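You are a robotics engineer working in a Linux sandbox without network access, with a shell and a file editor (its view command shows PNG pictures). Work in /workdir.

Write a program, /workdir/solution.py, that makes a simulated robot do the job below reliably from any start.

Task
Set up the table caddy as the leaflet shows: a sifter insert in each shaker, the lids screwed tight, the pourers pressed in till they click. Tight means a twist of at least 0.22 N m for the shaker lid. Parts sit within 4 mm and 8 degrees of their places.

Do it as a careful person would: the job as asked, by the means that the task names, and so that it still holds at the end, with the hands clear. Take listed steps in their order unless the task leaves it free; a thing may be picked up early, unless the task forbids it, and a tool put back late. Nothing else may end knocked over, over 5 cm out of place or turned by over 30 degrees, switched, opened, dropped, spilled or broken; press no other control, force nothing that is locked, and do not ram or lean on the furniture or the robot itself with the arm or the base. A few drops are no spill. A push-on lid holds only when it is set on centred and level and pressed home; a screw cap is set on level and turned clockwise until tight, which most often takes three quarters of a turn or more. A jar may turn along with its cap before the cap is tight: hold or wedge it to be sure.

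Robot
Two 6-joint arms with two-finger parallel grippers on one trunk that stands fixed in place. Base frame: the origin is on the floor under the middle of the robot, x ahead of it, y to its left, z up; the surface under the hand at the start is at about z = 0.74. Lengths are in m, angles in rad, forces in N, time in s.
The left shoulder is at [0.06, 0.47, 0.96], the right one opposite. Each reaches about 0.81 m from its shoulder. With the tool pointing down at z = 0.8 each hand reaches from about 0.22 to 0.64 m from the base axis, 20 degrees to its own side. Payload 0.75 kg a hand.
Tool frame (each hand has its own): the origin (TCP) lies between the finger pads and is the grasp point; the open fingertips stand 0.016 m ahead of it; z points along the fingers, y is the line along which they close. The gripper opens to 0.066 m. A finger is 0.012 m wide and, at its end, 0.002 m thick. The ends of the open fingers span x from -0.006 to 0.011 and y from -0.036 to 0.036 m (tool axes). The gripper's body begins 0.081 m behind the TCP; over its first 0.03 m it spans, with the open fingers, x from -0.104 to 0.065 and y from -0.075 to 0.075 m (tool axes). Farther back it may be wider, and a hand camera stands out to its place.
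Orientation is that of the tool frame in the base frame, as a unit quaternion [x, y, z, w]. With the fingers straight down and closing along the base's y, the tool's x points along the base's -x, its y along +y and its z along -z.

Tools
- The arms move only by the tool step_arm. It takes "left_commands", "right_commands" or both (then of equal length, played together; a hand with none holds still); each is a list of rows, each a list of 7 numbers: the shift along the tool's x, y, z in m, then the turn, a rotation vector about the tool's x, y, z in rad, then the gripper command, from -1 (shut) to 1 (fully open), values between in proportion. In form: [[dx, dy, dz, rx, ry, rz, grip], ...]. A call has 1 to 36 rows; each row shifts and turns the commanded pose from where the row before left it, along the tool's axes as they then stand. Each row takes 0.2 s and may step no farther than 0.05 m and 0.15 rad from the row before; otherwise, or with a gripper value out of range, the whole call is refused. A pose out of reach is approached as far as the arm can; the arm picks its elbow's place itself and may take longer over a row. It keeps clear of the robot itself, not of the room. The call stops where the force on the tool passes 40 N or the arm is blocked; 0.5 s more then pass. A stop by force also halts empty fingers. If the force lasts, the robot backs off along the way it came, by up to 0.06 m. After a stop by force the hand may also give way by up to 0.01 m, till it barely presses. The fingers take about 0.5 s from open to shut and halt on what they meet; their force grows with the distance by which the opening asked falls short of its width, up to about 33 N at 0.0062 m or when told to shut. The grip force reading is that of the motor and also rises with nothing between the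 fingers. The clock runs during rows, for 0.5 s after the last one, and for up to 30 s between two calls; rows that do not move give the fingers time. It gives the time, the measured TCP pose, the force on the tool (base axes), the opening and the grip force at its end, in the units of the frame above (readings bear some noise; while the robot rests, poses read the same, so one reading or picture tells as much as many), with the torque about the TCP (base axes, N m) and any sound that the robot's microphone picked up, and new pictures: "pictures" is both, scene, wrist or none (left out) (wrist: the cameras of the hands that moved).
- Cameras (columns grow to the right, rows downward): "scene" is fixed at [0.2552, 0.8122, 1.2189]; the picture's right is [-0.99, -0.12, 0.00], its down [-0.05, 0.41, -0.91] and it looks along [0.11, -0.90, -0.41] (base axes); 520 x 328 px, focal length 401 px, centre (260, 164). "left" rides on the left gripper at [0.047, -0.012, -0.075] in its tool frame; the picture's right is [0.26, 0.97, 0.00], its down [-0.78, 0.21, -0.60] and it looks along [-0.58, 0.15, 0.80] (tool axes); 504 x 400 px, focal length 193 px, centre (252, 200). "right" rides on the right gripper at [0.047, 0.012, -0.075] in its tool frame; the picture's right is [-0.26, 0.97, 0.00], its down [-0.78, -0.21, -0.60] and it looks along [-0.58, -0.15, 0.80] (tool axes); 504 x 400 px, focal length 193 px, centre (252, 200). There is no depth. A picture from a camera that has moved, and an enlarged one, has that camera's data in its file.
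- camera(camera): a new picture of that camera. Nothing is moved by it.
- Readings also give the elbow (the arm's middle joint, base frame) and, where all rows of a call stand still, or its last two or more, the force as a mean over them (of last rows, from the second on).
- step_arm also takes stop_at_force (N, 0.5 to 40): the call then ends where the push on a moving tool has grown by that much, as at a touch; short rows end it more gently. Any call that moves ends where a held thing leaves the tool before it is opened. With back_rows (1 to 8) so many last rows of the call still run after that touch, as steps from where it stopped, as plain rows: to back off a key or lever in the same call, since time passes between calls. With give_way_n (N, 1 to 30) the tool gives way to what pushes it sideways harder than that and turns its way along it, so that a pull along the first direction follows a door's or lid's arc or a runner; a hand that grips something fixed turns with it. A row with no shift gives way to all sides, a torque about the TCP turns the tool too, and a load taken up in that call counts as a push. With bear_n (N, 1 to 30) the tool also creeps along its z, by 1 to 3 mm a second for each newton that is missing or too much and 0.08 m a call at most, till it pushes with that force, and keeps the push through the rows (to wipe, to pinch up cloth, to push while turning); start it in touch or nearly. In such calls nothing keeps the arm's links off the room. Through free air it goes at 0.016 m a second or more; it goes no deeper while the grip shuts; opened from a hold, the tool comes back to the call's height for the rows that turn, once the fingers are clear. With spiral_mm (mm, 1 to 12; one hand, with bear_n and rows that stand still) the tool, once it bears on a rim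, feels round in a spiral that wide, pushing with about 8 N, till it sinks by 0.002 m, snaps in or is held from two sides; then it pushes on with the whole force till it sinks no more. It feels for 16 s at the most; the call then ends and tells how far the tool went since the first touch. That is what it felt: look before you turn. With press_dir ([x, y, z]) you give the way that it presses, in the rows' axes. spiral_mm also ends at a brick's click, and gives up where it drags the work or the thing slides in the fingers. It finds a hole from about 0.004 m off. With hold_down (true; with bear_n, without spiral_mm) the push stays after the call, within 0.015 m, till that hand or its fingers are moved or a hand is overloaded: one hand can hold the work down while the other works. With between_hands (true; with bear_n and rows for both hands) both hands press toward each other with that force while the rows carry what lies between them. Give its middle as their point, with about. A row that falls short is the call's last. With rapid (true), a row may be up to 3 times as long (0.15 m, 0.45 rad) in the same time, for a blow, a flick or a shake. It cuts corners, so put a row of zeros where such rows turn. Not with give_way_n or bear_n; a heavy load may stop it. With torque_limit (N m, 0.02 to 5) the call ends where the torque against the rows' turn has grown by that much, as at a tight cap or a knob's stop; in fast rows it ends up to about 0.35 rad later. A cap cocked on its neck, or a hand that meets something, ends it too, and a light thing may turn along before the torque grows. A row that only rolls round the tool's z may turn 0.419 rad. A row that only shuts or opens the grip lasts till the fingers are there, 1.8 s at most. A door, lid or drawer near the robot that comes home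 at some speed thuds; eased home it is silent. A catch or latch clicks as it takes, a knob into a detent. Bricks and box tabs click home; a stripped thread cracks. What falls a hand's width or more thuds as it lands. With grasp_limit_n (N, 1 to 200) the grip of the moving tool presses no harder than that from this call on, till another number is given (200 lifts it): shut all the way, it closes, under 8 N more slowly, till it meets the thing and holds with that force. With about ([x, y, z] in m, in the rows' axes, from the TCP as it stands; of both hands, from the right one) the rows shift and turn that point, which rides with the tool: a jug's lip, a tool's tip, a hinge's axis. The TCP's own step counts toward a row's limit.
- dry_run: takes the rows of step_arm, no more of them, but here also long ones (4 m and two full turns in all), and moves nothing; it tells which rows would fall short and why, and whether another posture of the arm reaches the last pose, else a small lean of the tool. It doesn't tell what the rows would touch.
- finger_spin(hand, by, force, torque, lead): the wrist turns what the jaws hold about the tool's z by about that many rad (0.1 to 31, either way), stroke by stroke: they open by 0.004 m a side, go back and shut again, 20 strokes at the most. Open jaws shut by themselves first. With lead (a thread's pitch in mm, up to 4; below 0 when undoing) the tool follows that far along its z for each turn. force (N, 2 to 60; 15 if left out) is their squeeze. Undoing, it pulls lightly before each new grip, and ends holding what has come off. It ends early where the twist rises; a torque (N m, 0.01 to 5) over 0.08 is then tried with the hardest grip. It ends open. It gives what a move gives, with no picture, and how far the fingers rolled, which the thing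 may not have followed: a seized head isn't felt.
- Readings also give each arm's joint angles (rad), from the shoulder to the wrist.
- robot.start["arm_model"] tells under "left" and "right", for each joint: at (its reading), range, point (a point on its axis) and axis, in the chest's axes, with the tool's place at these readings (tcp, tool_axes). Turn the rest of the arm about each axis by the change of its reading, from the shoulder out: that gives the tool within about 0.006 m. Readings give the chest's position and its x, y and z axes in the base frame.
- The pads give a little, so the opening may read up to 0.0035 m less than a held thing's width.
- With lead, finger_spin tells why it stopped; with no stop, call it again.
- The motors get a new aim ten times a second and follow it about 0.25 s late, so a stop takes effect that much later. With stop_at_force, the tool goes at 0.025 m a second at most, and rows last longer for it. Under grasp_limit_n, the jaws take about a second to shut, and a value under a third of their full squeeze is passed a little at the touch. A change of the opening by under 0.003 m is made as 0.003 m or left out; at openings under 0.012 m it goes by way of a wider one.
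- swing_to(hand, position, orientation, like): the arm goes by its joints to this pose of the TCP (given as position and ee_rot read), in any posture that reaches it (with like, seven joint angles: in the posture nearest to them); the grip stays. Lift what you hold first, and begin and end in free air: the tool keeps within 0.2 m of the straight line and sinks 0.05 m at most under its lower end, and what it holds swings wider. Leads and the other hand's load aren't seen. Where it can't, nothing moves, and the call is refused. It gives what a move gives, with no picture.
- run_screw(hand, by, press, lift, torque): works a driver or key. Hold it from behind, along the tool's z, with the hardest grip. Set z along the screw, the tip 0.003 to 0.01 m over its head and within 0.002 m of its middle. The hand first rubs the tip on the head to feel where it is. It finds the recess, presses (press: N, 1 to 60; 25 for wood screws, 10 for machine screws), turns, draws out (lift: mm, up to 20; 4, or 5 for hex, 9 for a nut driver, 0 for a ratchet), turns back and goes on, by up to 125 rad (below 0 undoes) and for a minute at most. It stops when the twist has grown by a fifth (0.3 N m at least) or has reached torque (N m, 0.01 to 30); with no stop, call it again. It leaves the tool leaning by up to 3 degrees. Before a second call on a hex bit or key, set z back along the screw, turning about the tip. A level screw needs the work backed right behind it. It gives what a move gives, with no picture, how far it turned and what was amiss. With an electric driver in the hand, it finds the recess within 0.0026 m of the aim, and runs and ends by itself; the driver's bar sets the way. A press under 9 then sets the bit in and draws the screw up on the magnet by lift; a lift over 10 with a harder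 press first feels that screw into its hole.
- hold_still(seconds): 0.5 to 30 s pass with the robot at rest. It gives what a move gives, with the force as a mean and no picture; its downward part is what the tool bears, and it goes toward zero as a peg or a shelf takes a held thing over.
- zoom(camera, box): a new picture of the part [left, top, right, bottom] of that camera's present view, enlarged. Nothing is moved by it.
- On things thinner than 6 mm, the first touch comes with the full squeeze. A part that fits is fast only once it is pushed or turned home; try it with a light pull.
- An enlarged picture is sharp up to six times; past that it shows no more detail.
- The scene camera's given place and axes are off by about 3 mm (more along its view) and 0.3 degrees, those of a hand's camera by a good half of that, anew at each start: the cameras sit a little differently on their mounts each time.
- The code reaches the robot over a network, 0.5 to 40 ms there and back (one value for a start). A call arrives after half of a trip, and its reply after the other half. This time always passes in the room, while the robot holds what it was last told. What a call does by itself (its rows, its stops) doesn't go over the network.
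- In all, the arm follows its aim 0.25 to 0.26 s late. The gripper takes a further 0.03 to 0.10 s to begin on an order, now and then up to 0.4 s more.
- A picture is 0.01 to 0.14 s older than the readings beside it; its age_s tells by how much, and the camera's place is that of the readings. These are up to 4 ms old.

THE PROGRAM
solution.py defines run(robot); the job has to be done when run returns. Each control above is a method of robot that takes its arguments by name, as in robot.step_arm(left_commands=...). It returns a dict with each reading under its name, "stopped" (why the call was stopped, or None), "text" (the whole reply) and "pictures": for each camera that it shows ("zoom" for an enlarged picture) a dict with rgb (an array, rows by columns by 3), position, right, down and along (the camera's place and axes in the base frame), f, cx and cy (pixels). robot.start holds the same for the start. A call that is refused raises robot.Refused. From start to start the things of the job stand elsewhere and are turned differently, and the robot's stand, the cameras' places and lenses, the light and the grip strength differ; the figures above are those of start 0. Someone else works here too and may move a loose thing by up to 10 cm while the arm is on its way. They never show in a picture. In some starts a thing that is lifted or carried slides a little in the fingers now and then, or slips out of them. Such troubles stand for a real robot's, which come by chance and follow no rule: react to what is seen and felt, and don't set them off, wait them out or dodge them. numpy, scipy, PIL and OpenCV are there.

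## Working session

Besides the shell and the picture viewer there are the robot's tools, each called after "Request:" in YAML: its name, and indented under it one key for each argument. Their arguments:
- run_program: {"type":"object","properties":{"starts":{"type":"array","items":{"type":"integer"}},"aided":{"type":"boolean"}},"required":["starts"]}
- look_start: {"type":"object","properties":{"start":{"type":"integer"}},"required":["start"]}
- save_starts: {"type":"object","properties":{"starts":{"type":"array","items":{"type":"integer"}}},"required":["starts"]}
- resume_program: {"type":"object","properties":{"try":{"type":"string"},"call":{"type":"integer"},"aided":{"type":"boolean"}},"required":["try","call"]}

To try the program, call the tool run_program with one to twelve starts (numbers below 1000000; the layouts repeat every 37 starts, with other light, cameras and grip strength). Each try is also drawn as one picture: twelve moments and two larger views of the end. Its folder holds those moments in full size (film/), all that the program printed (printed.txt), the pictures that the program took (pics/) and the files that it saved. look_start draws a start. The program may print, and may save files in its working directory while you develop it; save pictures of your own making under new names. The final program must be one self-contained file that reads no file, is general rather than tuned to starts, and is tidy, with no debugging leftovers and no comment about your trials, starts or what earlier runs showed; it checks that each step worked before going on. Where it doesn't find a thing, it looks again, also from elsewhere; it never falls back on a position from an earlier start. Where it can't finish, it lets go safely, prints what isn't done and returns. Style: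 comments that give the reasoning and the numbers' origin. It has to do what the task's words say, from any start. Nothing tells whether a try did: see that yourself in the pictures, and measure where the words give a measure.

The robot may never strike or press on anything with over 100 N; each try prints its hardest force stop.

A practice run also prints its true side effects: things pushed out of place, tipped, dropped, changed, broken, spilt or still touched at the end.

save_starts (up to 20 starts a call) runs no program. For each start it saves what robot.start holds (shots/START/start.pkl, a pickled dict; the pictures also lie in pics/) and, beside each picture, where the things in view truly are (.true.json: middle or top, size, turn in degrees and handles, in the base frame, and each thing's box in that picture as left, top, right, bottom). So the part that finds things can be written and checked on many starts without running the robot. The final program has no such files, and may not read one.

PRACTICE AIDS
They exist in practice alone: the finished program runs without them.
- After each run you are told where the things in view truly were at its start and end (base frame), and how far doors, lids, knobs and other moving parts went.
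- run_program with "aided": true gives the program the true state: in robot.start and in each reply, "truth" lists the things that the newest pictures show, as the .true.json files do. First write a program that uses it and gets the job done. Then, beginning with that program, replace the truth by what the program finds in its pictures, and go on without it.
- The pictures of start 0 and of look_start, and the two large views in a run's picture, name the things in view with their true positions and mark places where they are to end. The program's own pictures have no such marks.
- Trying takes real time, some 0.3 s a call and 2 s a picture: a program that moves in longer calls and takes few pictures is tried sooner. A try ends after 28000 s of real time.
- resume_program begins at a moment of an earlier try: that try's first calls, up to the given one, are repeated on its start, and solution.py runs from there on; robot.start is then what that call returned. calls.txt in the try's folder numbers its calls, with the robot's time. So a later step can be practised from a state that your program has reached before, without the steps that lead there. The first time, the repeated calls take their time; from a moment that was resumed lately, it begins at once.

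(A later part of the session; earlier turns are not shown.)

```bash
cd /workdir && wc -l src/*.py
```

```text
   114 src/10_geometry.py
    80 src/20_kinematics.py
   191 src/25_arm.py
   142 src/30_views.py
   189 src/40_calibration.py
   267 src/50_shapes.py
    74 src/55_kinds.py
   164 src/58_world.py
   191 src/60_finding.py
    92 src/61_watching.py
   147 src/62_hand.py
    57 src/63_routes.py
   260 src/64_planning.py
   550 src/70_job.py
  2518 total
```

```bash
cd /workdir && cat src/50_*.py src/55_*.py
```

```text
# ---------------------------------------------------------------- the parts' shapes
# A shape is a list of short edge pieces. Its frame lies in the middle of its foot, z up.
# Measures are in mm here, taken from close pictures of the parts.

def ring(radius, count=20):
    a = np.arange(count) * 2 * np.pi / count
    return np.c_[np.cos(a), np.sin(a)] * radius * 2 / (1 + np.cos(np.pi / count))


def square(half, corner):
    """A square with rounded corners."""
    return np.array([(half - corner) * np.sqrt(2) * compass((k + 0.5) * np.pi / 2)[:2]
                     + corner * compass((k + j / 2) * np.pi / 2)[:2] for k in range(4) for j in range(3)])


def edge(a, b, normal, outward, paint, weight, beyond=None):
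    """Pieces of about 9 mm. A face's edge shows while the face does; the edge between two
    faces of a round wall (`beyond` is the second) shows where it is the wall's outline."""
    count = max(1, int(round(norm(b - a) / 9)))
    return [(a + (b - a) * (k + 0.5) / count, unit(b - a), normal, outward,
             np.zeros(3) if beyond is None else beyond, paint, weight * norm(b - a) / count)
            for k in range(count)]


def face(corners, paint, weight=1.0, hole=False):
    """A flat face or a mark on one; its corners go anticlockwise seen from outside."""
    corners = np.array(corners, float)
    following = np.roll(corners, -1, 0)
    normal = unit(np.cross(corners, following).sum(0))
    return sum((edge(a, b, normal, np.cross(unit(b - a), normal) * (-1 if hole else 1), paint, weight)
                for a, b in zip(corners, following)), [])


def level(outline, z):
    return np.c_[outline, np.full(len(outline), z)]


def wall(low, high, paint, weight=1.0, rims=(True, True)):
    """The wall between two outlines."""
    along = unit(np.roll(low, -1, 0) - low)
    normals = unit(np.cross(along, high - low))
    pieces = []
    for k, n in enumerate(normals):
        j, rise = (k + 1) % len(low), np.cross(n, along[k])
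        pieces += edge(low[k], high[k], n, unit(n + normals[k - 1]), paint, weight, normals[k - 1])
        if rims[0]:
            pieces += edge(low[k], low[j], n, -rise, paint, weight)
        if rims[1]:
            pieces += edge(high[k], high[j], n, rise, paint, weight)
    return pieces


def block(outline, z0, z1, paint, top=None, weight=1.0):
    low, high = level(outline, z0), level(outline, z1)
    return (wall(low, high, paint, weight, (True, False)) + face(high, top or paint, weight)
            + face(low[::-1], paint, weight))


def marks(left, right, low, high, distance, sides, paint, weight):
    """The same oblong mark on several upright sides, the first of them facing along y."""
    corners = np.array([[distance, left, low], [distance, right, low], [distance, right, high], [distance, left, high]])
    return sum((face(corners @ rot_z(np.pi / 2 + 2 * np.pi * k / sides).T, paint, weight) for k in range(sides)), [])


def tube(radius, z0, z1, paint, weight=1.0, rims=(False, False), count=20):
    return wall(level(ring(radius, count), z0), level(ring(radius, count), z1), paint, weight, rims)


def disc(radius, z, paint, weight=1.0, hole=False, at=(0, 0), count=20):
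    return face(level(ring(radius, count) + at, z), paint, weight, hole)


def skyline(radius, z, paint, weight=1.0):
    """The top rim of a round wall, where it is the part's outline."""
    corners = level(ring(radius), z)
    return sum((edge(a, b, n, unit(n + UP), paint, weight, UP) for a, b in zip(corners, np.roll(corners, -1, 0))
                for n in [np.cross(unit(b - a), UP)]), [])


def bottle_edges(label, contents, label_z, inner, filled, neck_z, height, neck, bore):
    return (marks(-15.3, 15.3, label_z - 8.1, label_z + 8.1, 22.6, 4, label, 2.0)
            + block(square(inner, 3.5), 3, filled, contents, weight=0.7)
            + tube(neck, neck_z, height, "glass", 0.3)
            + disc(neck, height, "glass", 0.3) + disc(bore, height, "glass", 0.3, True))


def insert_edges():
    return (tube(18, 7, 12.2, "white", 0.3, (True, False)) + disc(18.2, 12.5, "white", 0.5) + skyline(18.1, 12.6, "white")
            + disc(2.4, 12.5, "black", 4.0, count=6)
            + tube(14.7, 0, 3, "white", 0.4, (True, False)) + face(level(ring(15), 0)[::-1], "white", 0.5))


def lid_edges():
    return (tube(22.5, 0.5, 19, "black", 1.0, (True, False)) + disc(22.3, 19.6, "lid top")
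            + face(level(ring(22.5), 0.5)[::-1], "black"))


def pot_edges():
    return (tube(15, 0, 42.5, "mirror", 0.5, (True, False)) + disc(14.8, 43, "steel")
            + face(level(ring(14.8), 0)[::-1], "mirror")
            + tube(11, 46, 61, "picks", 1.0, (True, True), 12))


SHEET = np.array([(28, 1), (-28, 1), (-28, -1), (28, -1)])


def card_edges():
    """The sheet above its holder, its red band, and the stem and the bar of its number."""
    return (wall(level(SHEET, 15), level(SHEET, 100), "mirror", 0.7, (False, False)) + face(level(SHEET, 100), "paper", 0.5)
            + marks(-28, 28, 93.2, 100, 1, 2, "red", 1.0)
            + marks(3.3, 11.5, 29.5, 72, 1, 2, "red", 1.0) + marks(-15.5, 15.5, 37, 43.5, 1, 2, "red", 1.0))


def pourer_edges():
    """Its plug, which is narrower at the foot; the collar and its cap; the spout, bent towards x."""
    knee, tip = (level(ring(radius, 8), 0) @ rot_y(bend).T + at
                 for radius, bend, at in [(3.5, 0.25, (0, 0, 47.7)), (2.5, 0.5, (8.2, 0, 63.7))])
    return (wall(level(ring(6.1, 12), 1), level(ring(8.1, 12), 5.6), "black", 1.0, (True, False))
            + tube(8.1, 5.6, 13, "black", count=12)
            + tube(12.5, 18, 26.5, "black", 1.0, (True, False)) + disc(12.5, 27.5, "black")
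            + disc(8.2, 30.2, "steel", count=12)
            + wall(level(ring(4.5, 8), 32), knee, "mirror", 0.5, (False, False))
            + wall(knee, tip, "mirror", 0.5, (False, False)) + face(tip, "mirror"))


def caddy_edges():
    """The rim of its top and of each pocket."""
    def oblong(x, y, length, width):
        return level((np.array([(-1, -1), (1, -1), (1, 1), (-1, 1)]) * (length / 2, width / 2) + (x, y)) * 1000, 0)
    return face(oblong(0, 0, *CADDY_SIZE), "rim", 0.5) + sum((face(oblong(*p), "wood", hole=True) for p in PLACES.values()), [])


def on_leaflet(left, right, low, high):
    """An oblong on the leaflet, which leans back by 30 degrees; x points away from its reader."""
    return np.array([(v / 2, -u, v * 0.866) for u, v in [(left, low), (right, low), (right, high), (left, high)]])


def leaflet_edges():
    """The sheet, and its dark plan of the caddy."""
    return face(on_leaflet(-212, 212, 3, 303), "paper", 0.3)[::3] + face(on_leaflet(38, 162, 15, 83), "brown")[::2]


# Each paint as close pictures show it: its hue in degrees (the heading of the first two
# `tones`), how widely that strays, the least and the most saturation, and whether it is darker
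# (-1) or lighter (1) than what lies beside it. Glare pales a colour and the board tinges it.
PAINTS = {
    "red": (19, 0.2, 0.3, 3, -1), "flakes": (48, 0.25, 0.15, 3, 0), "red oil": (25, 0.3, 0.08, 3, 0),
    "green": (110, 0.16, 0.25, 3, -1), "oregano": (101, 0.16, 0.1, 3, 0), "olive": (90, 0.1, 0.08, 3, 0),
    "yellow": (77, 0.1, 0.42, 3, -1), "cheese": (80, 0.16, 0.06, 0.5, 0),
    "blue": (228, 0.16, 0.12, 3, -1), "salt": (76, 0.16, -0.15, 0.17, 0),
    "purple": (-27, 0.3, 0.12, 3, -1), "vinegar": (70, 0.16, -0.1, 0.4, 0),
    "white": (76, 0.16, -0.15, 0.16, 1), "black": (76, 0.16, -0.15, 0.6, -1),
    "lid top": (76, 0.16, -0.15, 0.17, 0), "steel": (70, 0.16, -0.15, 0.2, 1),
    "mirror": (70, 0.16, -0.15, 0.7, 0), "picks": (66, 0.1, 0.1, 0.7, 0),
    "paper": (65, 0.16, -0.15, 0.25, 0), "glass": (90, 0.16, -0.3, 0.6, 0),
    "brown": (42, 0.25, 0.05, 3, -1), "wood": (42, 0.25, 0.05, 3, 1), "rim": (42, 0.25, 0.05, 3, 0),
}


def paint_table(paints):
    hue, *rest = np.float32([PAINTS[p] for p in paints]).T
    return np.array([np.cos(np.radians(hue)), np.sin(np.radians(hue)), *rest])


def likeness(colours, c, s, strays, least, most):
    """From 0 to 1: how well colours match a paint, whose hue has this cosine and sine."""
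    along = colours[..., 0] * c + colours[..., 1] * s
    across = (colours[..., 1] * c - colours[..., 0] * s) / (0.035 + strays * abs(along))
    return np.clip(np.minimum(along - least, most - along) * 10 + 0.5, 0, 1) * np.exp(-0.5 * across ** 2)


class Shape:
    def __init__(self, pieces):
        points, along, normal, outward, beyond, paints, weight = zip(*pieces)
        self.along, self.normal, self.outward, self.beyond = np.float32([along, normal, outward, beyond])
        self.points, self.weight = np.float32(points) / 1000, np.float32(weight) / 1000
        self.paints = np.array(paints)
        self.looks, self.tone = np.split(paint_table(paints), [5])
        self.tone = self.tone[0]
        self.outline = self.beyond.any(1)
        self.middle = (self.points.min(0) + self.points.max(0)) / 2

    def squeezed(self, way, share):
        twin = copy.copy(self)
        twin.points = np.float32(self.points - np.outer(self.points @ way, way) * (1 - share))
        return twin

    def showing(self, eyes):
        """How plainly each piece shows from these places (n, 3) in the shape's frame."""
        facing = eyes @ self.normal.T - (self.points * self.normal).sum(1)
        turns_away = facing * (eyes @ self.beyond.T - (self.points * self.beyond).sum(1)) < 0
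        facing /= norm(eyes - self.middle)[:, None]
        return np.where(self.outline, turns_away, np.clip((facing - 0.1) * 2.5, 0, 1))

    def evidence(self, view, poses, straddle):
        """For each pose, the summed match of the pieces that show, and their summed weight.

        A piece matches where its paint lies `straddle` m inside it and another colour outside."""
        local = np.float32(inv(view.T)) @ poses
        weight = self.showing(-np.einsum("kji,kj->ki", local[:, :3, :3], local[:, :3, 3])) * self.weight
        shown = np.flatnonzero(weight)
        k, n = np.divmod(shown, len(self.weight))
        ends = []  # pixels as complex numbers
        for s in (0, straddle):
            points = np.vstack([(self.points + np.float32(s) * self.outward).T, np.ones_like(self.weight)])
            x, y, z = ((local[:, axis] @ points).take(shown) for axis in range(3))
            ends.append((x + 1j * y) * (np.float32(view.f) / np.maximum(z, 1e-4)) + complex(*view.centre))
        across = ends[1] - ends[0]
        across *= np.maximum(1.7 / (abs(across) + 1e-6), 1)  # a picture blurs an edge over 3 pixels
        sides = [uv.view(np.float32).reshape(-1, 2) for uv in (ends[0] - across, ends[0] + across)]
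        weight = weight.take(shown) * sample(view.free, sides[0], True) * sample(view.free, sides[1], True)
        inside, outside = map(view.colours, sides)
        step, tone = inside - outside, self.tone[n]
        contrast = np.hypot(step[:, 0], step[:, 1]) + np.where(tone, tone * step[:, 2], abs(step[:, 2]))
        match = likeness(inside, *self.looks.take(n, 1)) * np.clip(contrast * 4 - 0.15, 0, 1)
        return np.bincount(k, weight * match, len(poses)), np.bincount(k, weight, len(poses))

    def match(self, views, poses, straddle, count=8):
        """From 0 to 1: how well the sharpest few views show this shape at each pose."""
        middles, poses = poses[:, :3, :3] @ self.middle + poses[:, :3, 3], np.float32(poses)
        cells, cell_of = np.unique(np.round(middles / 0.015) @ [1, 1j, 1e-3], return_index=True, return_inverse=True)[1:]
        best = sharpest(views, middles[cells], count)
        good, seen = np.zeros(len(poses)), np.full(len(poses), 0.15 * self.weight.sum())
        batch = 200000 // len(self.weight)
        for view, chosen in zip(views, best):
            used = np.flatnonzero(chosen[cell_of])
            for k in range(0, len(used), batch):
                some = used[k:k + batch]
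                a, b = self.evidence(view, poses[some], straddle)
                good[some] += a
                seen[some] += b
        return good / seen

    def snap(self, view, T, reach):
        """Finds the pieces within `reach` m. Returns them, their pixels, normals and the pixels' size."""
        size, R = view.pixel_size(apply(T, self.middle)), T[:3, :3].T
        n = (self.showing(apply(inv(T), view.eye)[None])[0] > 0.3) & view.sees(apply(T, self.points))
        n &= self.paints != "picks"  # they have no sharp outline
        if reach > 0.0015:
            n &= self.paints != "glass"  # too faint to be told from other edges nearby
        if not n.any():
            return np.zeros((0, 3)), np.zeros((0, 2)), np.zeros((0, 2)), size
        uv, normal, strength = view.snap(apply(T, self.points[n]), self.outward[n] @ R, self.along[n] @ R,
                                         max(reach / size, 1.5), self.tone[n])
        ok = strength > 0.04
        return self.points[n][ok], uv[ok], normal[ok], size

    def fit(self, views, T, sigma, reaches=(0.003, 0.002, 0.001)):
        return fit_edges([(self, T, v) for v in views], apply(T, self.middle), sigma, reaches) @ T


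def fit_edges(members, middle, sigma, reaches=(0.003, 0.002, 0.001), x=np.zeros(6)):
    """The one move that lays the edges of all members (shape, pose, view) on their pictures'.

    sigma tells how far they may shift and turn about `middle`; reaches, how far to look in each round."""
    def move(x):
        return nudged(pose(middle), x) @ pose(-middle)

    def residual(x):
        M = move(x)
        return np.concatenate([((v.project(apply(M @ T, p)) - uv) * normal).sum(1) * size
                               for (_, T, v), (p, uv, normal, size) in zip(members, edges)])

    for reach in reaches:
        edges = [shape.snap(v, move(x) @ T, reach) for shape, T, v in members]
        x = robust_fit(residual, sigma, reach / 2, x)[0]
    return move(x)
# ---------------------------------------------------------------- the kinds of parts

def tilted(angle, count):
    """Tipped by an angle towards each of several headings."""
    return [rot_z(a) @ rot_y(angle) for a in np.arange(count) * 2 * np.pi / count]


def turned(period, count):
    return [rot_z(a) for a in np.arange(count) * period / count]


def sketch(edges, count=48):
    """A few pieces that stand for them all in a first, wide search."""
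    edges = [e for e in edges if e[5] != "glass" and (not e[4].any() or e[4][2] == 1)]
    total = np.cumsum([e[6] for e in edges])
    picked = np.unique(np.searchsorted(total, (np.arange(count) + 0.5) / count * total[-1]))
    return [(*edges[k][:6], total[-1] / len(picked)) for k in picked]


class Kind:
    """solids: (outline, from, to) in mm, which together hold the part.
    period: the turn about z after which it is the same again; 0 for a round part.
    key: a paint that few other things have. stances: the ways it may stand or lie.
    sure: a match that only the true part reaches; other places stay under 0.7 of it."""

    def __init__(self, name, edges, solids, period, key, stances, sure, sunk=22):
        self.name, self.period, self.key, self.stances, self.sure = name, period, key, stances, sure
        self.shape, self.sketch = Shape(edges), Shape(sketch(edges))
        # What still shows once it is in its place.
        self.seated = Shape([e for e in edges if e[0][2] > sunk])
        self.solids = [np.vstack([level(outline, z0), level(outline, z1)]) / 1000 for outline, z0, z1 in solids]
        self.hull = np.vstack(self.solids)
        self.height = self.hull[:, 2].max()
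        self.middle = UP * self.height / 2
        self.radius = norm(self.hull - self.middle).max()


# A bottle is square with cut corners. It stands, lies on a side, or lies on a cut corner.
BODY = np.array([(22.5, 17.5), (17.5, 22.5), (-17.5, 22.5), (-22.5, 17.5)])
BODY = np.vstack([BODY, -BODY])
BOTTLE_STANCES = [turned(np.pi / 2, 6), tilted(np.pi / 2, 24), [R @ rot_z(np.pi / 4) for R in tilted(np.pi / 2, 24)]]


def shaker(name, label, contents):
    return Kind(name, bottle_edges(label, contents, 34.2, 21.3, 51.5, 65, 78, 19, 16),
                [(BODY, 0, 60), (ring(19, 12), 60, 78)], np.pi / 2, label, BOTTLE_STANCES, 0.4)


def cruet(name, label, contents):
    return Kind(name, bottle_edges(label, contents, 63, 20.6, 79, 106, 122, 12.2, 8.7),
                [(BODY, 0, 90), (ring(19, 12), 90, 100), (ring(12.2, 12), 100, 122)], np.pi / 2, label,
                BOTTLE_STANCES, 0.4)


SHAKERS = [shaker("chilli flakes", "red", "flakes"), shaker("oregano", "green", "oregano"),
           shaker("cheese", "yellow", "cheese"), shaker("salt", "blue", "salt")]
CRUETS = [cruet("olive oil", "green", "olive"), cruet("chilli oil", "red", "red oil"),
          cruet("vinegar", "purple", "vinegar")]
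# Lids and inserts that have slid off the board lean on its edge.
INSERT = Kind("insert", insert_edges(), [(ring(15, 12), 0, 7.4), (ring(18, 12), 7.4, 13)], 0, None,
              [[np.eye(3)], tilted(0.8, 12)], 0.55, 7)
LID = Kind("lid", lid_edges(), [(ring(23, 12), 0, 20)], 0, None, [[np.eye(3)], tilted(0.53, 12)], 0.65, -1)
POT = Kind("toothpicks", pot_edges(), [(ring(15, 12), 0, 44), (ring(12, 12), 44, 62)], 0, None,
           [[np.eye(3)], tilted(np.pi / 2, 18), tilted(0.55, 8)], 0.45)
CARD = Kind("card", card_edges(), [(SHEET, 0, 100)], np.pi, None,
            [[R @ rot_x(lean) for R in turned(np.pi, 18) for lean in (0, -0.08, 0.08)]], 0.3)
POURER = Kind("pourer", pourer_edges(), [(ring(8.5, 12), 0, 18), (ring(12.1, 12), 18, 30), (ring(8, 8) + (3.5, 0), 30, 64)],
              2 * np.pi, None, [[np.eye(3)]], 0.45, 17)
WANTED = {**dict.fromkeys(SHAKERS + CRUETS, 1), LID: 4, INSERT: 4, POURER: 3, CARD: 1, POT: 1}
# In the hand, a pale wall is seen from close by and mirrors the board; toothpicks hide the pot's far rim.
HELD = {INSERT: Shape(tube(18, 7.4, 12.2, "mirror", 0.7, (True, False)) + disc(18, 12.6, "white")
                      + skyline(18.1, 12.6, "mirror", 0.7) + tube(15, 0.5, 7.4, "mirror", 0.7, (True, False))),
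        POT: Shape(tube(15, 0, 42.5, "mirror", 1.0, (True, True)))}
CADDY, LEAFLET = Shape(caddy_edges()), Shape(leaflet_edges())
```

```bash
cd /workdir && cat src/58_*.py src/60_*.py src/61_*.py
```

```text
# ---------------------------------------------------------------- what stands where
TRAY_Z, TRAY_SIZE = 0.758, np.array([0.13, 0.195])
POCKET_DEPTH = 0.020
HOLDERS = {CARD: grid([-0.04, 0.04], [-0.011, 0.011], [0.012]), POURER: level(ring(0.012, 8), 0.018)}  # on the tray
MAP_CORNER, MAP_STEP, MAP_SHAPE = np.array([0.0, -0.9]), 0.003, (360, 600)
MARGINS = (0.002, 0.005, 0.010, 0.020)  # room kept to the side, from the least to the wanted


def past_edge(T, size, points):
    """How far points lie outside a level oblong; below zero within it."""
    return (abs(apply(inv(T), points)[..., :2]) - size / 2).max(-1)


class Part:
    """A part of the job. `seat` is the place that it sits in; it is `done` once it stays there."""

    def __init__(self, kind, T):
        self.kind, self.pose, self.seat, self.done = kind, T, None, False
        self.turned, self.tight = 0.0, False  # for a lid
        self.failed = []  # tool poses at which taking it has gone wrong
        self.trusted = False  # whether a search has shown it where a close look did not

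    @property
    def middle(self):
        return apply(self.pose, self.kind.middle)

    @property
    def shape(self):
        return self.kind.seated if self.seat else self.kind.shape

    @property
    def solids(self):
        return [apply(self.pose, s) for s in self.kind.solids]


class Seat:
    """A place that takes a part: a pocket of the caddy, or the top of what sits in the seat `below`."""

    def __init__(self, world, kind, below=None):
        self.world, self.kind, self.below = world, kind, below
        # How far the part's foot goes down past the mouth. A lid comes onto the insert's flange.
        self.depth = {INSERT: 0.0074, LID: 0.0106, POURER: 0.0178}.get(kind, POCKET_DEPTH)
        if below is None:
            self.name, self.local = kind.name, pose([*PLACES[kind.name][:2], 0])
        else:
            self.name, self.local = below.name, shifted(below.local, UP * (below.kind.height - below.depth))

    @property
    def mouth(self):
        """The part's pose as its foot is about to go in."""
        return self.world.caddy @ self.local

    @property
    def pose(self):
        return shifted(self.mouth, -UP * self.depth)

    @property
    def occupant(self):
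        return next((p for p in self.world.parts if p.seat is self), None)

    @property
    def under(self):
        return [] if self.below is None else [self.below.occupant] + self.below.under

    @property
    def filled(self):
        return self.occupant is not None and self.occupant.done

    @property
    def finished(self):
        return self.filled and (self.kind is not LID or self.occupant.tight)


class Heights:
    """How high the things reach over each spot of the table, widened by each of the MARGINS."""

    def __init__(self, solids, sill):
        self.sill = sill
        heights = np.zeros(MAP_SHAPE, np.float32)
        for corners in sorted(solids, key=lambda s: s[:, 2].max()):
            cells = np.round(((corners[:, :2] - MAP_CORNER) / MAP_STEP - 0.5) * 16).astype(np.int32)
            cv2.fillConvexPoly(heights, cv2.convexHull(cells[:, ::-1].copy()), float(corners[:, 2].max()), shift=4)
        self.plain = heights.ravel()
        self.wide = []
        for margin in MARGINS:  # filling has already added half a cell
            n = int(margin / MAP_STEP)
            disc = norm(grid(span(n, 1), span(n, 1))) <= n + 0.3
            self.wide.append(cv2.dilate(heights, disc.reshape(2 * n + 1, -1).astype(np.uint8)).ravel())

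    @staticmethod
    def cells(x, y):
        i = np.clip((x - MAP_CORNER[0]) / MAP_STEP, 0, MAP_SHAPE[0] - 1).astype(np.int32)
        j = np.clip((y - MAP_CORNER[1]) / MAP_STEP, 0, MAP_SHAPE[1] - 1).astype(np.int32)
        return i * MAP_SHAPE[1] + j

    def room(self, poses, points, spare=0.0):
        """How many of the MARGINS a body keeps at each pose; `spare` is its room beneath."""
        points = np.float32(np.c_[points, np.ones(len(points))].T)
        kept = np.zeros(len(poses), int)
        for k in range(0, len(poses), 1000):
            x, y, z = (np.float32(poses[k:k + 1000, axis]) @ points for axis in range(3))
            z[(y < self.sill) & (abs(z - 1.017) < 0.035)] = 0  # the window's sill juts out of the wall
            cells, z = self.cells(x, y), z - np.float32(spare)
            kept[k:k + 1000] = sum((wide.take(cells) < z).all(1) for wide in self.wide)
        return kept


class World:
    """Poses of the board's top, the caddy, the tray and the leaflet; and the parts."""

    def __init__(self, board, caddy):
        self.board, self.caddy = board, caddy
        self.tray = self.leaflet = None
        self.first_caddy = caddy
        self.holders, self.parts = [], []  # holders: (kind, the pose of a part that stands in it)
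        self.doubts = []  # blocks in which a lost part may stand
        shakers, cruets = ([Seat(self, kind) for kind in kinds] for kinds in (SHAKERS, CRUETS))
        inserts = [Seat(self, INSERT, seat) for seat in shakers]
        # The leaflet's steps, in its order.
        self.steps = [shakers, inserts, [Seat(self, LID, seat) for seat in inserts], [Seat(self, POT)],
                      [Seat(self, CARD)], cruets, [Seat(self, POURER, seat) for seat in cruets]]

    def move_caddy(self, T):
        """It stays level on the board, and takes its parts along."""
        T = flat_pose(*T[:2, 3], heading(T[:, 0]), CADDY_Z)
        for part in self.parts:
            if self.on_caddy(part.pose):
                part.pose = T @ inv(self.caddy) @ part.pose
        self.caddy = T

    def on_caddy(self, T):
        return past_edge(self.caddy, CADDY_SIZE, T[:3, 3]) < -0.003

    def of(self, *kinds):
        return [p for p in self.parts if p.kind in kinds]

    @property
    def lacking(self):
        return [kind for kind, count in WANTED.items() if len(self.of(kind)) < count]

    def is_free(self, name):
        return not any(p.seat and p.seat.name == name for p in self.parts)

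    def caddy_solid(self, top=0.0):
        return apply(self.caddy, grid([-0.145, 0.145], [-0.08, 0.08], [BOARD_Z - CADDY_Z, top]))

    def furniture(self):
        """The room's measures are counted from the board's middle, as pictures of it give them."""
        solids = [apply(self.board, s) for s in (
            grid([-0.21, 1], [-1, 1], [TABLE_Z - BOARD_Z]),
            grid([-0.16, 0.16], [-0.44, 0.44], [0]),
            grid([-1, 1], [-1, -0.6], [2]),  # the wall
            grid([0.05, 0.35], [0.54, 0.85], [0.06]))]  # the towel
        solids.append(grid([0, 0.13], [-0.3, 0.3], [2]))  # the robot's own trunk
        if self.tray is not None:
            solids.append(apply(self.tray, grid(*np.outer(TRAY_SIZE / 2, [-1, 1]), [0])))
        if self.leaflet is not None:  # as steps, and as a block over its stand
            solids += [apply(self.leaflet, grid([x - 0.005, 0.22], [-0.212, 0.212], [1.73 * x + 0.003]))
                       for x in np.arange(1, 31) / 200]
        return solids + [apply(T, HOLDERS[kind]) for kind, T in self.holders] + self.doubts

    def heights(self, *without, caddy_top=0.0):
        return Heights(self.furniture() + [self.caddy_solid(caddy_top)]
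                       + [s for p in self.parts if p not in without for s in p.solids], self.board[1, 3] - 0.545)
# ---------------------------------------------------------------- finding the parts
SEARCH_STEP = 0.007
FIXED = 1e-4  # a sigma that holds an unknown in its place


def tilt_play(kind, T):
    """How far a resting part may tilt about the base's x and y: the card about its foot, since its
    holder is wider than itself, and other parts only where they lean on something."""
    free = abs(T[:2, 0]).round() if kind is CARD else np.full(2, 0.1 < abs(T[2, 2]) < 0.99)
    return np.maximum(0.08 * free, FIXED)


def resting(kind, R, places):
    """Poses with the part's middle over these places (x, y, level), its lowest point on the level."""
    poses = np.tile(pose(R=R), (len(places), 1, 1))
    poses[:, :3, 3] = places - np.r_[(R @ kind.middle)[:2], (kind.hull @ R[2]).min()]
    return poses


def paint_maps(views, paint):
    for v in views:
        like = likeness(v.small - v.kin.cast, *paint_table([paint])[:5]) * v.free[::4, ::4]
        n = int(0.05 * v.f) | 1  # about a bottle's width, from a survey's distance
        yield np.minimum(cv2.blur(like, (n, n)), 0.04)


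def hide(views, solids):
    """Takes what is already known out of the pictures, so that it is not found again as something else."""
    for v in views:
        for corners in solids:
            if (apply(inv(v.T), corners)[:, 2] > 0.02).all():
                cv2.fillConvexPoly(v.free, cv2.convexHull(np.round(v.project(corners)).astype(np.int32)), 0)


def table_cells(board):
    """Places on the board and on the table round it, from its front edge and the wall on."""
    return apply(board, grid(np.arange(-0.21, 0.39, SEARCH_STEP), np.arange(-0.6, 0.6, SEARCH_STEP), [0])) * [1, 1, 0]


def keyed(kind, views, cells, area):
    """The cells, of this many m2, in whose neighbourhood the views show most of a kind's key paint."""
    middles, votes = cells + UP * (BOARD_Z + 0.03), 0
    chosen = sharpest(views, middles, 8)
    for v, patch, used in zip(views, paint_maps(views, kind.key), chosen):
        votes = votes + used * sample(patch, v.project(middles) / 4)
    return cells[np.argsort(-votes / (chosen.sum(0) + 0.5))[:int(area / SEARCH_STEP ** 2)]]


def places_for(kind, stance, world, cells):
    """The cells where a part may rest in this stance, each with the height of what bears it."""
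    board, tray = past_edge(world.board, BOARD_SIZE, cells), past_edge(world.tray, TRAY_SIZE, cells)
    upright = stance[0][2, 2]
    if kind in (CARD, POURER) and upright > 0.99:  # these stand only in their holders
        return cells[tray < 0] + UP * TRAY_Z
    if kind in (LID, INSERT) and 0.1 < upright < 0.99:
        return cells[abs(board - 0.005) < 0.012] + UP * TABLE_Z
    rim = 0.012 if kind is INSERT else 0  # the tray's white corners would pass for inserts
    return np.vstack([cells[tray < -rim] + UP * TRAY_Z, cells[(board < 0.005) & (tray > rim)] + UP * BOARD_Z,
                      cells[board > 0] + UP * TABLE_Z])


def shows_holes(views, T):
    """From 0 to 1: how plainly an insert's seven holes show, each darker than the face round it."""
    holes = level(np.vstack([[0, 0], ring(8, 6)]), 12.6) / 1000
    face = level(np.vstack([ring(4.2, 6), ring(8, 12)[1::2], ring(14, 6)]), 12.6) / 1000
    best = 0.0
    for v, R in itertools.product(views, turned(np.pi / 3, 6)):
        if unit(apply(inv(T), v.eye))[2] > 0.4 and v.sees(apply(T, face)).all():
            dark, light = (v.colours(v.project(apply(T, points @ R)))[:, 2] for points in (holes, face))
            best = max(best, np.sort(light)[3] - dark.max())
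    return min(best / 0.1, 1)


def shows_picks(views, T):
    """From -0.4 to 0.6: how plainly a pot's top shows the fine stripes of toothpicks."""
    middle, stripes = apply(T, UP * 0.053), []
    for v in views:
        uv = v.project(middle) + grid(span(0.009, 0.001), span(0.009, 0.001)) / v.pixel_size(middle)
        if sample(v.free, uv, True).mean() > 0.9:
            light = v.colours(uv)[:, 2].reshape(19, 19)
            stripes.append(np.median(abs(light - cv2.blur(light, (5, 5)))))
    return min(np.median(stripes) / 0.05, 1) - 0.4 if stripes else 0.0


def polish(kind, views, T, far, turn, step):
    """The best pose on a fine grid near T, then fitted to the edges; and its match."""
    middle = apply(T, kind.middle)
    views = [v for v, good in zip(views, sharpest(views, middle[None], 8)) if good[0]]
    if not views:
        return 0.0, T
    shifts = grid(span(far, step), span(far, step), [0])
    poses = np.vstack([np.tile(pose(middle, rot_z(yaw)) @ pose(-middle) @ T, (len(shifts), 1, 1)) for yaw in span(turn, 0.08)])
    poses[:, :3, 3] += np.tile(shifts, (len(poses) // len(shifts), 1))
    T = poses[kind.shape.match(views, poses, 1.3 * step).argmax()]
    tilt = tilt_play(kind, T)
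    T = kind.shape.fit(views, T, [0.004, 0.004, 0.0004 if kind is CARD else 0.002, *tilt, 0.06 if turn else FIXED])
    match = kind.shape.match(views, T[None], 0.002)[0] * (0.93 if tilt.max() > FIXED else 1)  # a leaning part fits more easily
    detail = {INSERT: shows_holes, POT: shows_picks}.get(kind)  # white and steel have a faint outline
    return match + (0.2 * detail(views, T) if detail else 0), T


def sightings(kind, stance, views, places, count):
    """The best few places for one stance, as (match, pose)."""
    if not len(places):
        return []
    poses = np.vstack([resting(kind, R, places) for R in stance])
    poses = poses[np.argsort(-kind.sketch.match(views, poses, 0.004, 4))[:150 * count]]
    scores = kind.shape.match(views, poses, 0.004)
    middles = poses[:, :3, :3] @ kind.middle + poses[:, :3, 3]
    # A standing pourer's heading shows only in its thin spout, which the wide search cannot see.
    found, turn = [], 0.16 if len(stance) > 1 else np.pi if kind is POURER else 0
    for _ in range(count):
        k = scores.argmax()
        if scores[k] > 0.1:
            found.append(polish(kind, views, poses[k], 0.005, turn, 0.0025))
        scores[norm(middles - middles[k]) < 0.025] = 0
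    return found


def look_round(kind, views, world, middle, far):
    """The best (match, pose) in any stance within `far` of a place."""
    cells = grid(span(far, SEARCH_STEP), span(far, SEARCH_STEP), [0]) + middle * [1, 1, 0]
    found = [f for stance in kind.stances
             for f in sightings(kind, stance, views, places_for(kind, stance, world, cells), 1)]
    return max(found, key=lambda f: f[0], default=(0.0, None))


def right_way_round(kind, views, world, match, T):
    """A lying part looks much the same turned about its label, or about the middle of its wall.
    What has toppled off the board most often points away from it."""
    if abs(T[2, 2]) > 0.1:
        return match, T
    plain = kind.shape.paints == (kind.key or "mirror")
    centre = apply(T, kind.shape.points[plain].mean(0))
    other = polish(kind, views, pose(centre, rot_z(np.pi)) @ pose(-centre) @ T, 0.005, 0.08, 0.0025)
    outward = np.diff(past_edge(world.board, BOARD_SIZE, centre + np.outer([0, 0.01], T[:3, 2])))[0] / 0.01
    keep = match + 0.1 * outward * (T[2, 3] < BOARD_Z + 0.016) > other[0]
    return max(match, other[0]), T if keep else other[1]


def find_tray(views, world):
    """The tray is the one large patch on the board that is neither yellow nor wood."""
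    grey = from_above(views, [~np.logical_or(*board_and_wood(v)) for v in views], TRAY_Z)
    cells = level(TABLE_CORNER + 0.004 * np.argwhere(grey >= 0), 0)
    grey *= (past_edge(world.board, BOARD_SIZE, cells) < -0.01).reshape(grey.shape)
    tray = best_box(grey, TRAY_SIZE, span(np.pi / 2, 0.04))
    return None if tray is None else flat_pose(*tray, TRAY_Z)


def find_leaflet(views, world):
    """It stands behind the board and faces the robot."""
    poses = np.array([world.board @ flat_pose(*t, TABLE_Z - BOARD_Z)
                      for t in grid(np.arange(0.16, 0.3, 0.008), span(0.2, 0.008), span(0.24, 0.04))])
    return LEAFLET.fit(views, poses[LEAFLET.match(views, poses, 0.006).argmax()],
                       [0.005, 0.005, FIXED, FIXED, FIXED, 0.03], (0.006, 0.003))


def find_parts(views, world, near=None, far=0.0, share=1.0):
    """Adds the parts that the world still lacks, if they reach this share of a sure match.
    Returns faint sightings of any not found.

    Standing parts on the board come first, being quick to find; the search widens for the rest."""
    views = [v.copy() for v in views]
    hide(views, [world.caddy_solid()] + [s for p in world.parts for s in p.solids]
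         + [apply(world.leaflet, on_leaflet(-212, 212, 0, 303) / 1000)])
    cells, faint = table_cells(world.board), []
    if near is not None:
        cells = cells[norm(cells[:, :2] - near[:2]) < far]
    for wide in (False, True):
        for kind, count in WANTED.items():
            missing = count - len(world.of(kind))
            if not missing:
                continue
            some = cells if wide else cells[past_edge(world.board, BOARD_SIZE, cells) < 0.01]
            some = keyed(kind, views, some, 0.06) if kind.key and len(some) else some
            seen = [f for stance in kind.stances[:None if wide else 1]
                    for f in sightings(kind, stance, views, places_for(kind, stance, world, some), missing + 1)]
            for match, T in sorted(seen, key=lambda f: -f[0]):
                middle = apply(T, kind.middle)
                if not missing or match < 0.5 * kind.sure or not any(v.sees(middle) for v in views):
                    continue
                match, T = right_way_round(kind, views, world, *max(
                    polish(kind, views, T, 0, 0, 0.002), look_round(kind, views, world, middle, 0.007), key=lambda f: f[0]))
                if match > kind.sure * (share if wide else 1):
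                    world.parts.append(Part(kind, T))
                    world.parts[-1].match = match  #D
                    hide(views, world.parts[-1].solids)
                    missing -= 1
                elif wide:
                    faint.append((match / kind.sure, kind, middle))
    return sorted((f for f in faint if f[1] in world.lacking), key=lambda f: -f[0])
# ---------------------------------------------------------------- close looks at known things

def without_nearer(view, parts, middle=None):
    """A copy of a view less the parts that stand nearer than a place, or less all of them."""
    view = view.copy()
    limit = np.inf if middle is None else norm(middle - view.eye) - 1e-4
    hide([view], [s for p in parts if norm(p.middle - view.eye) < limit for s in p.solids])
    return view


def agreement(members, moves, straddle):
    """From 0 to 1 for each move: how well the members (shape, pose, view) show after it."""
    good, seen = np.hstack([sum(np.array(shape.evidence(view, np.float32(some @ T), straddle)) for shape, T, view in members)
                            for some in np.array_split(moves, len(moves) // 600 + 1)])
    return good / (seen + 0.02)


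def locate(members, middle, search, sigma):
    """Tries a grid of shifts and turns as wide as `search`, then fits. Returns the match and the move."""
    twists = grid(*(span(far, step) for far, step in zip(search, [0.0025] * 3 + [0.05] * 3)))
    moves = pose(middle + twists[:, :3], Rotation.from_rotvec(twists[:, 3:]).as_matrix()) @ pose(-middle)
    scores = agreement(members, moves, 0.003) * (1 - 0.002 * norm(twists / sigma) ** 2)
    move = fit_edges(members, middle, sigma, x=twists[scores.argmax()])
    return agreement(members, move[None], 0.002)[0], move


def locate_part(world, part, views):
    """A part that rests on something. Returns the match and its pose."""
    views = [without_nearer(v, world.parts, part.middle) for v in views]
    turns, tilt = bool(part.kind.period) or part.pose[2, 2] < 0.99, tilt_play(part.kind, part.pose)
    match, move = locate([(part.shape, part.pose, v) for v in views], part.middle,
                         [0.0075, 0.0075, 0, *tilt * (part.kind is CARD), 0.15 * turns],
                         [0.004, 0.004, 0.0005 if part.kind is CARD else 0.001, *tilt, 0.08 if turns else FIXED])
    return match, move @ part.pose


def locate_held(arm, view):
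    """The pads fix a part across the fingers, but it may slide and pivot between them. That is rare,
    and edges behind it can mislead, so the farther it would have gone, the better it has to match.
    Returns the match and the tool's pose in the part's frame."""
    kind, T = arm.load.kind, inv(arm.hold)
    shape = HELD.get(kind, kind.shape)
    if kind is POURER:  # its rubber gives
        shape = shape.squeezed(T[1, :3], min(arm.gap / arm.width, 1))
    pads = pose(UP * PAD, rot_y(np.arctan2(T[0, 2], T[2, 2])))  # with z along the part
    view, T = view.copy(), inv(pads) @ T
    view.T = inv(arm.pose @ pads) @ view.T
    pivot = 0.6 if kind in SHAKERS + CRUETS else 0.15  # only a bottle is heavy enough to swing far
    twists = grid(span(0.01, 0.002), [0], span(0.012, 0.002), [0], span(pivot, 0.05), [0])
    moves = pose(twists[:, :3], rot_y(twists[:, 4]))
    unusual = np.log1p(norm(twists / [0.0025, 1, 0.0025, 1, 0.05, 1]) ** 2)
    good, seen = shape.evidence(view, np.float32(moves @ T), 0.002)
    match = good / (np.maximum(seen, seen[unusual.argmin()]) + 0.02)  # showing less is no merit
    plain = match > max(0.45, 2 * match[unusual < 1.4].max())
    k = np.where(plain | (unusual < 2.5), match - 0.07 * unusual, -1).argmax()
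    slid = unusual[k] > 1.4
    T = moves[k] @ T if slid else T
    T = fit_edges([(shape, T, view)], np.zeros(3),
                  [0.0015, 0.001, 0.0015, 0.012, 0.04 if slid else 0.015, 0.05 if kind is POURER else 0.012]) @ T
    return agreement([(shape, T, view)], np.eye(4)[None], 0.002)[0], inv(pads @ T)


def locate_caddy(world, views, middle):
    """The caddy with all that sits in it. Returns the match and its pose as these views have it;
    its height and tilt take up what error the arm still has in this posture."""
    members = [(CADDY, world.caddy, without_nearer(v, world.parts)) for v in views]
    members += [(p.shape, p.pose, without_nearer(v, world.parts, p.middle)) for v in views for p in world.parts if p.done]
    match, move = locate(members, middle, [0.005, 0.005, 0, 0, 0, 0.05], [0.004, 0.004, 0.0012, 0.006, 0.006, 0.03])
    return match, move @ world.caddy


def find_caddy(world, views, middle):
    """For a caddy that may have slid by 0.1 m and turned. Returns the match and its pose.
    A shift by one pocket looks much alike, so the best few places are compared with its parts in it."""
    last = world.caddy
    tries = grid(span(0.11, 0.005), span(0.11, 0.005), span(0.4, 0.05))
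    poses = pose(last[:3, 3] + tries * [1, 1, 0], rot_z(tries[:, 2] + heading(last[:, 0])))
    scores, found = CADDY.match(views, poses, 0.005), []
    for _ in range(3):
        k = scores.argmax()
        world.move_caddy(poses[k])
        found.append(locate_caddy(world, views, middle))
        scores[norm(tries - tries[k]) < 0.06] = 0
    world.move_caddy(last)
    return max(found, key=lambda f: f[0])


def seating_error(world, part, views):
    """The match of a part in its seat, and the twist from where it belongs to where it is."""
    members = [(part.shape, part.pose, without_nearer(v, world.parts, part.middle)) for v in views]
    match, move = locate(members, part.middle, [0, 0, 0.005, 0, 0, 0], [0.002, 0.002, 0.004, 0.08, 0.08, 0.08 if part.kind.period else FIXED])
    return match, between(pose(part.middle), move @ pose(part.middle))
```

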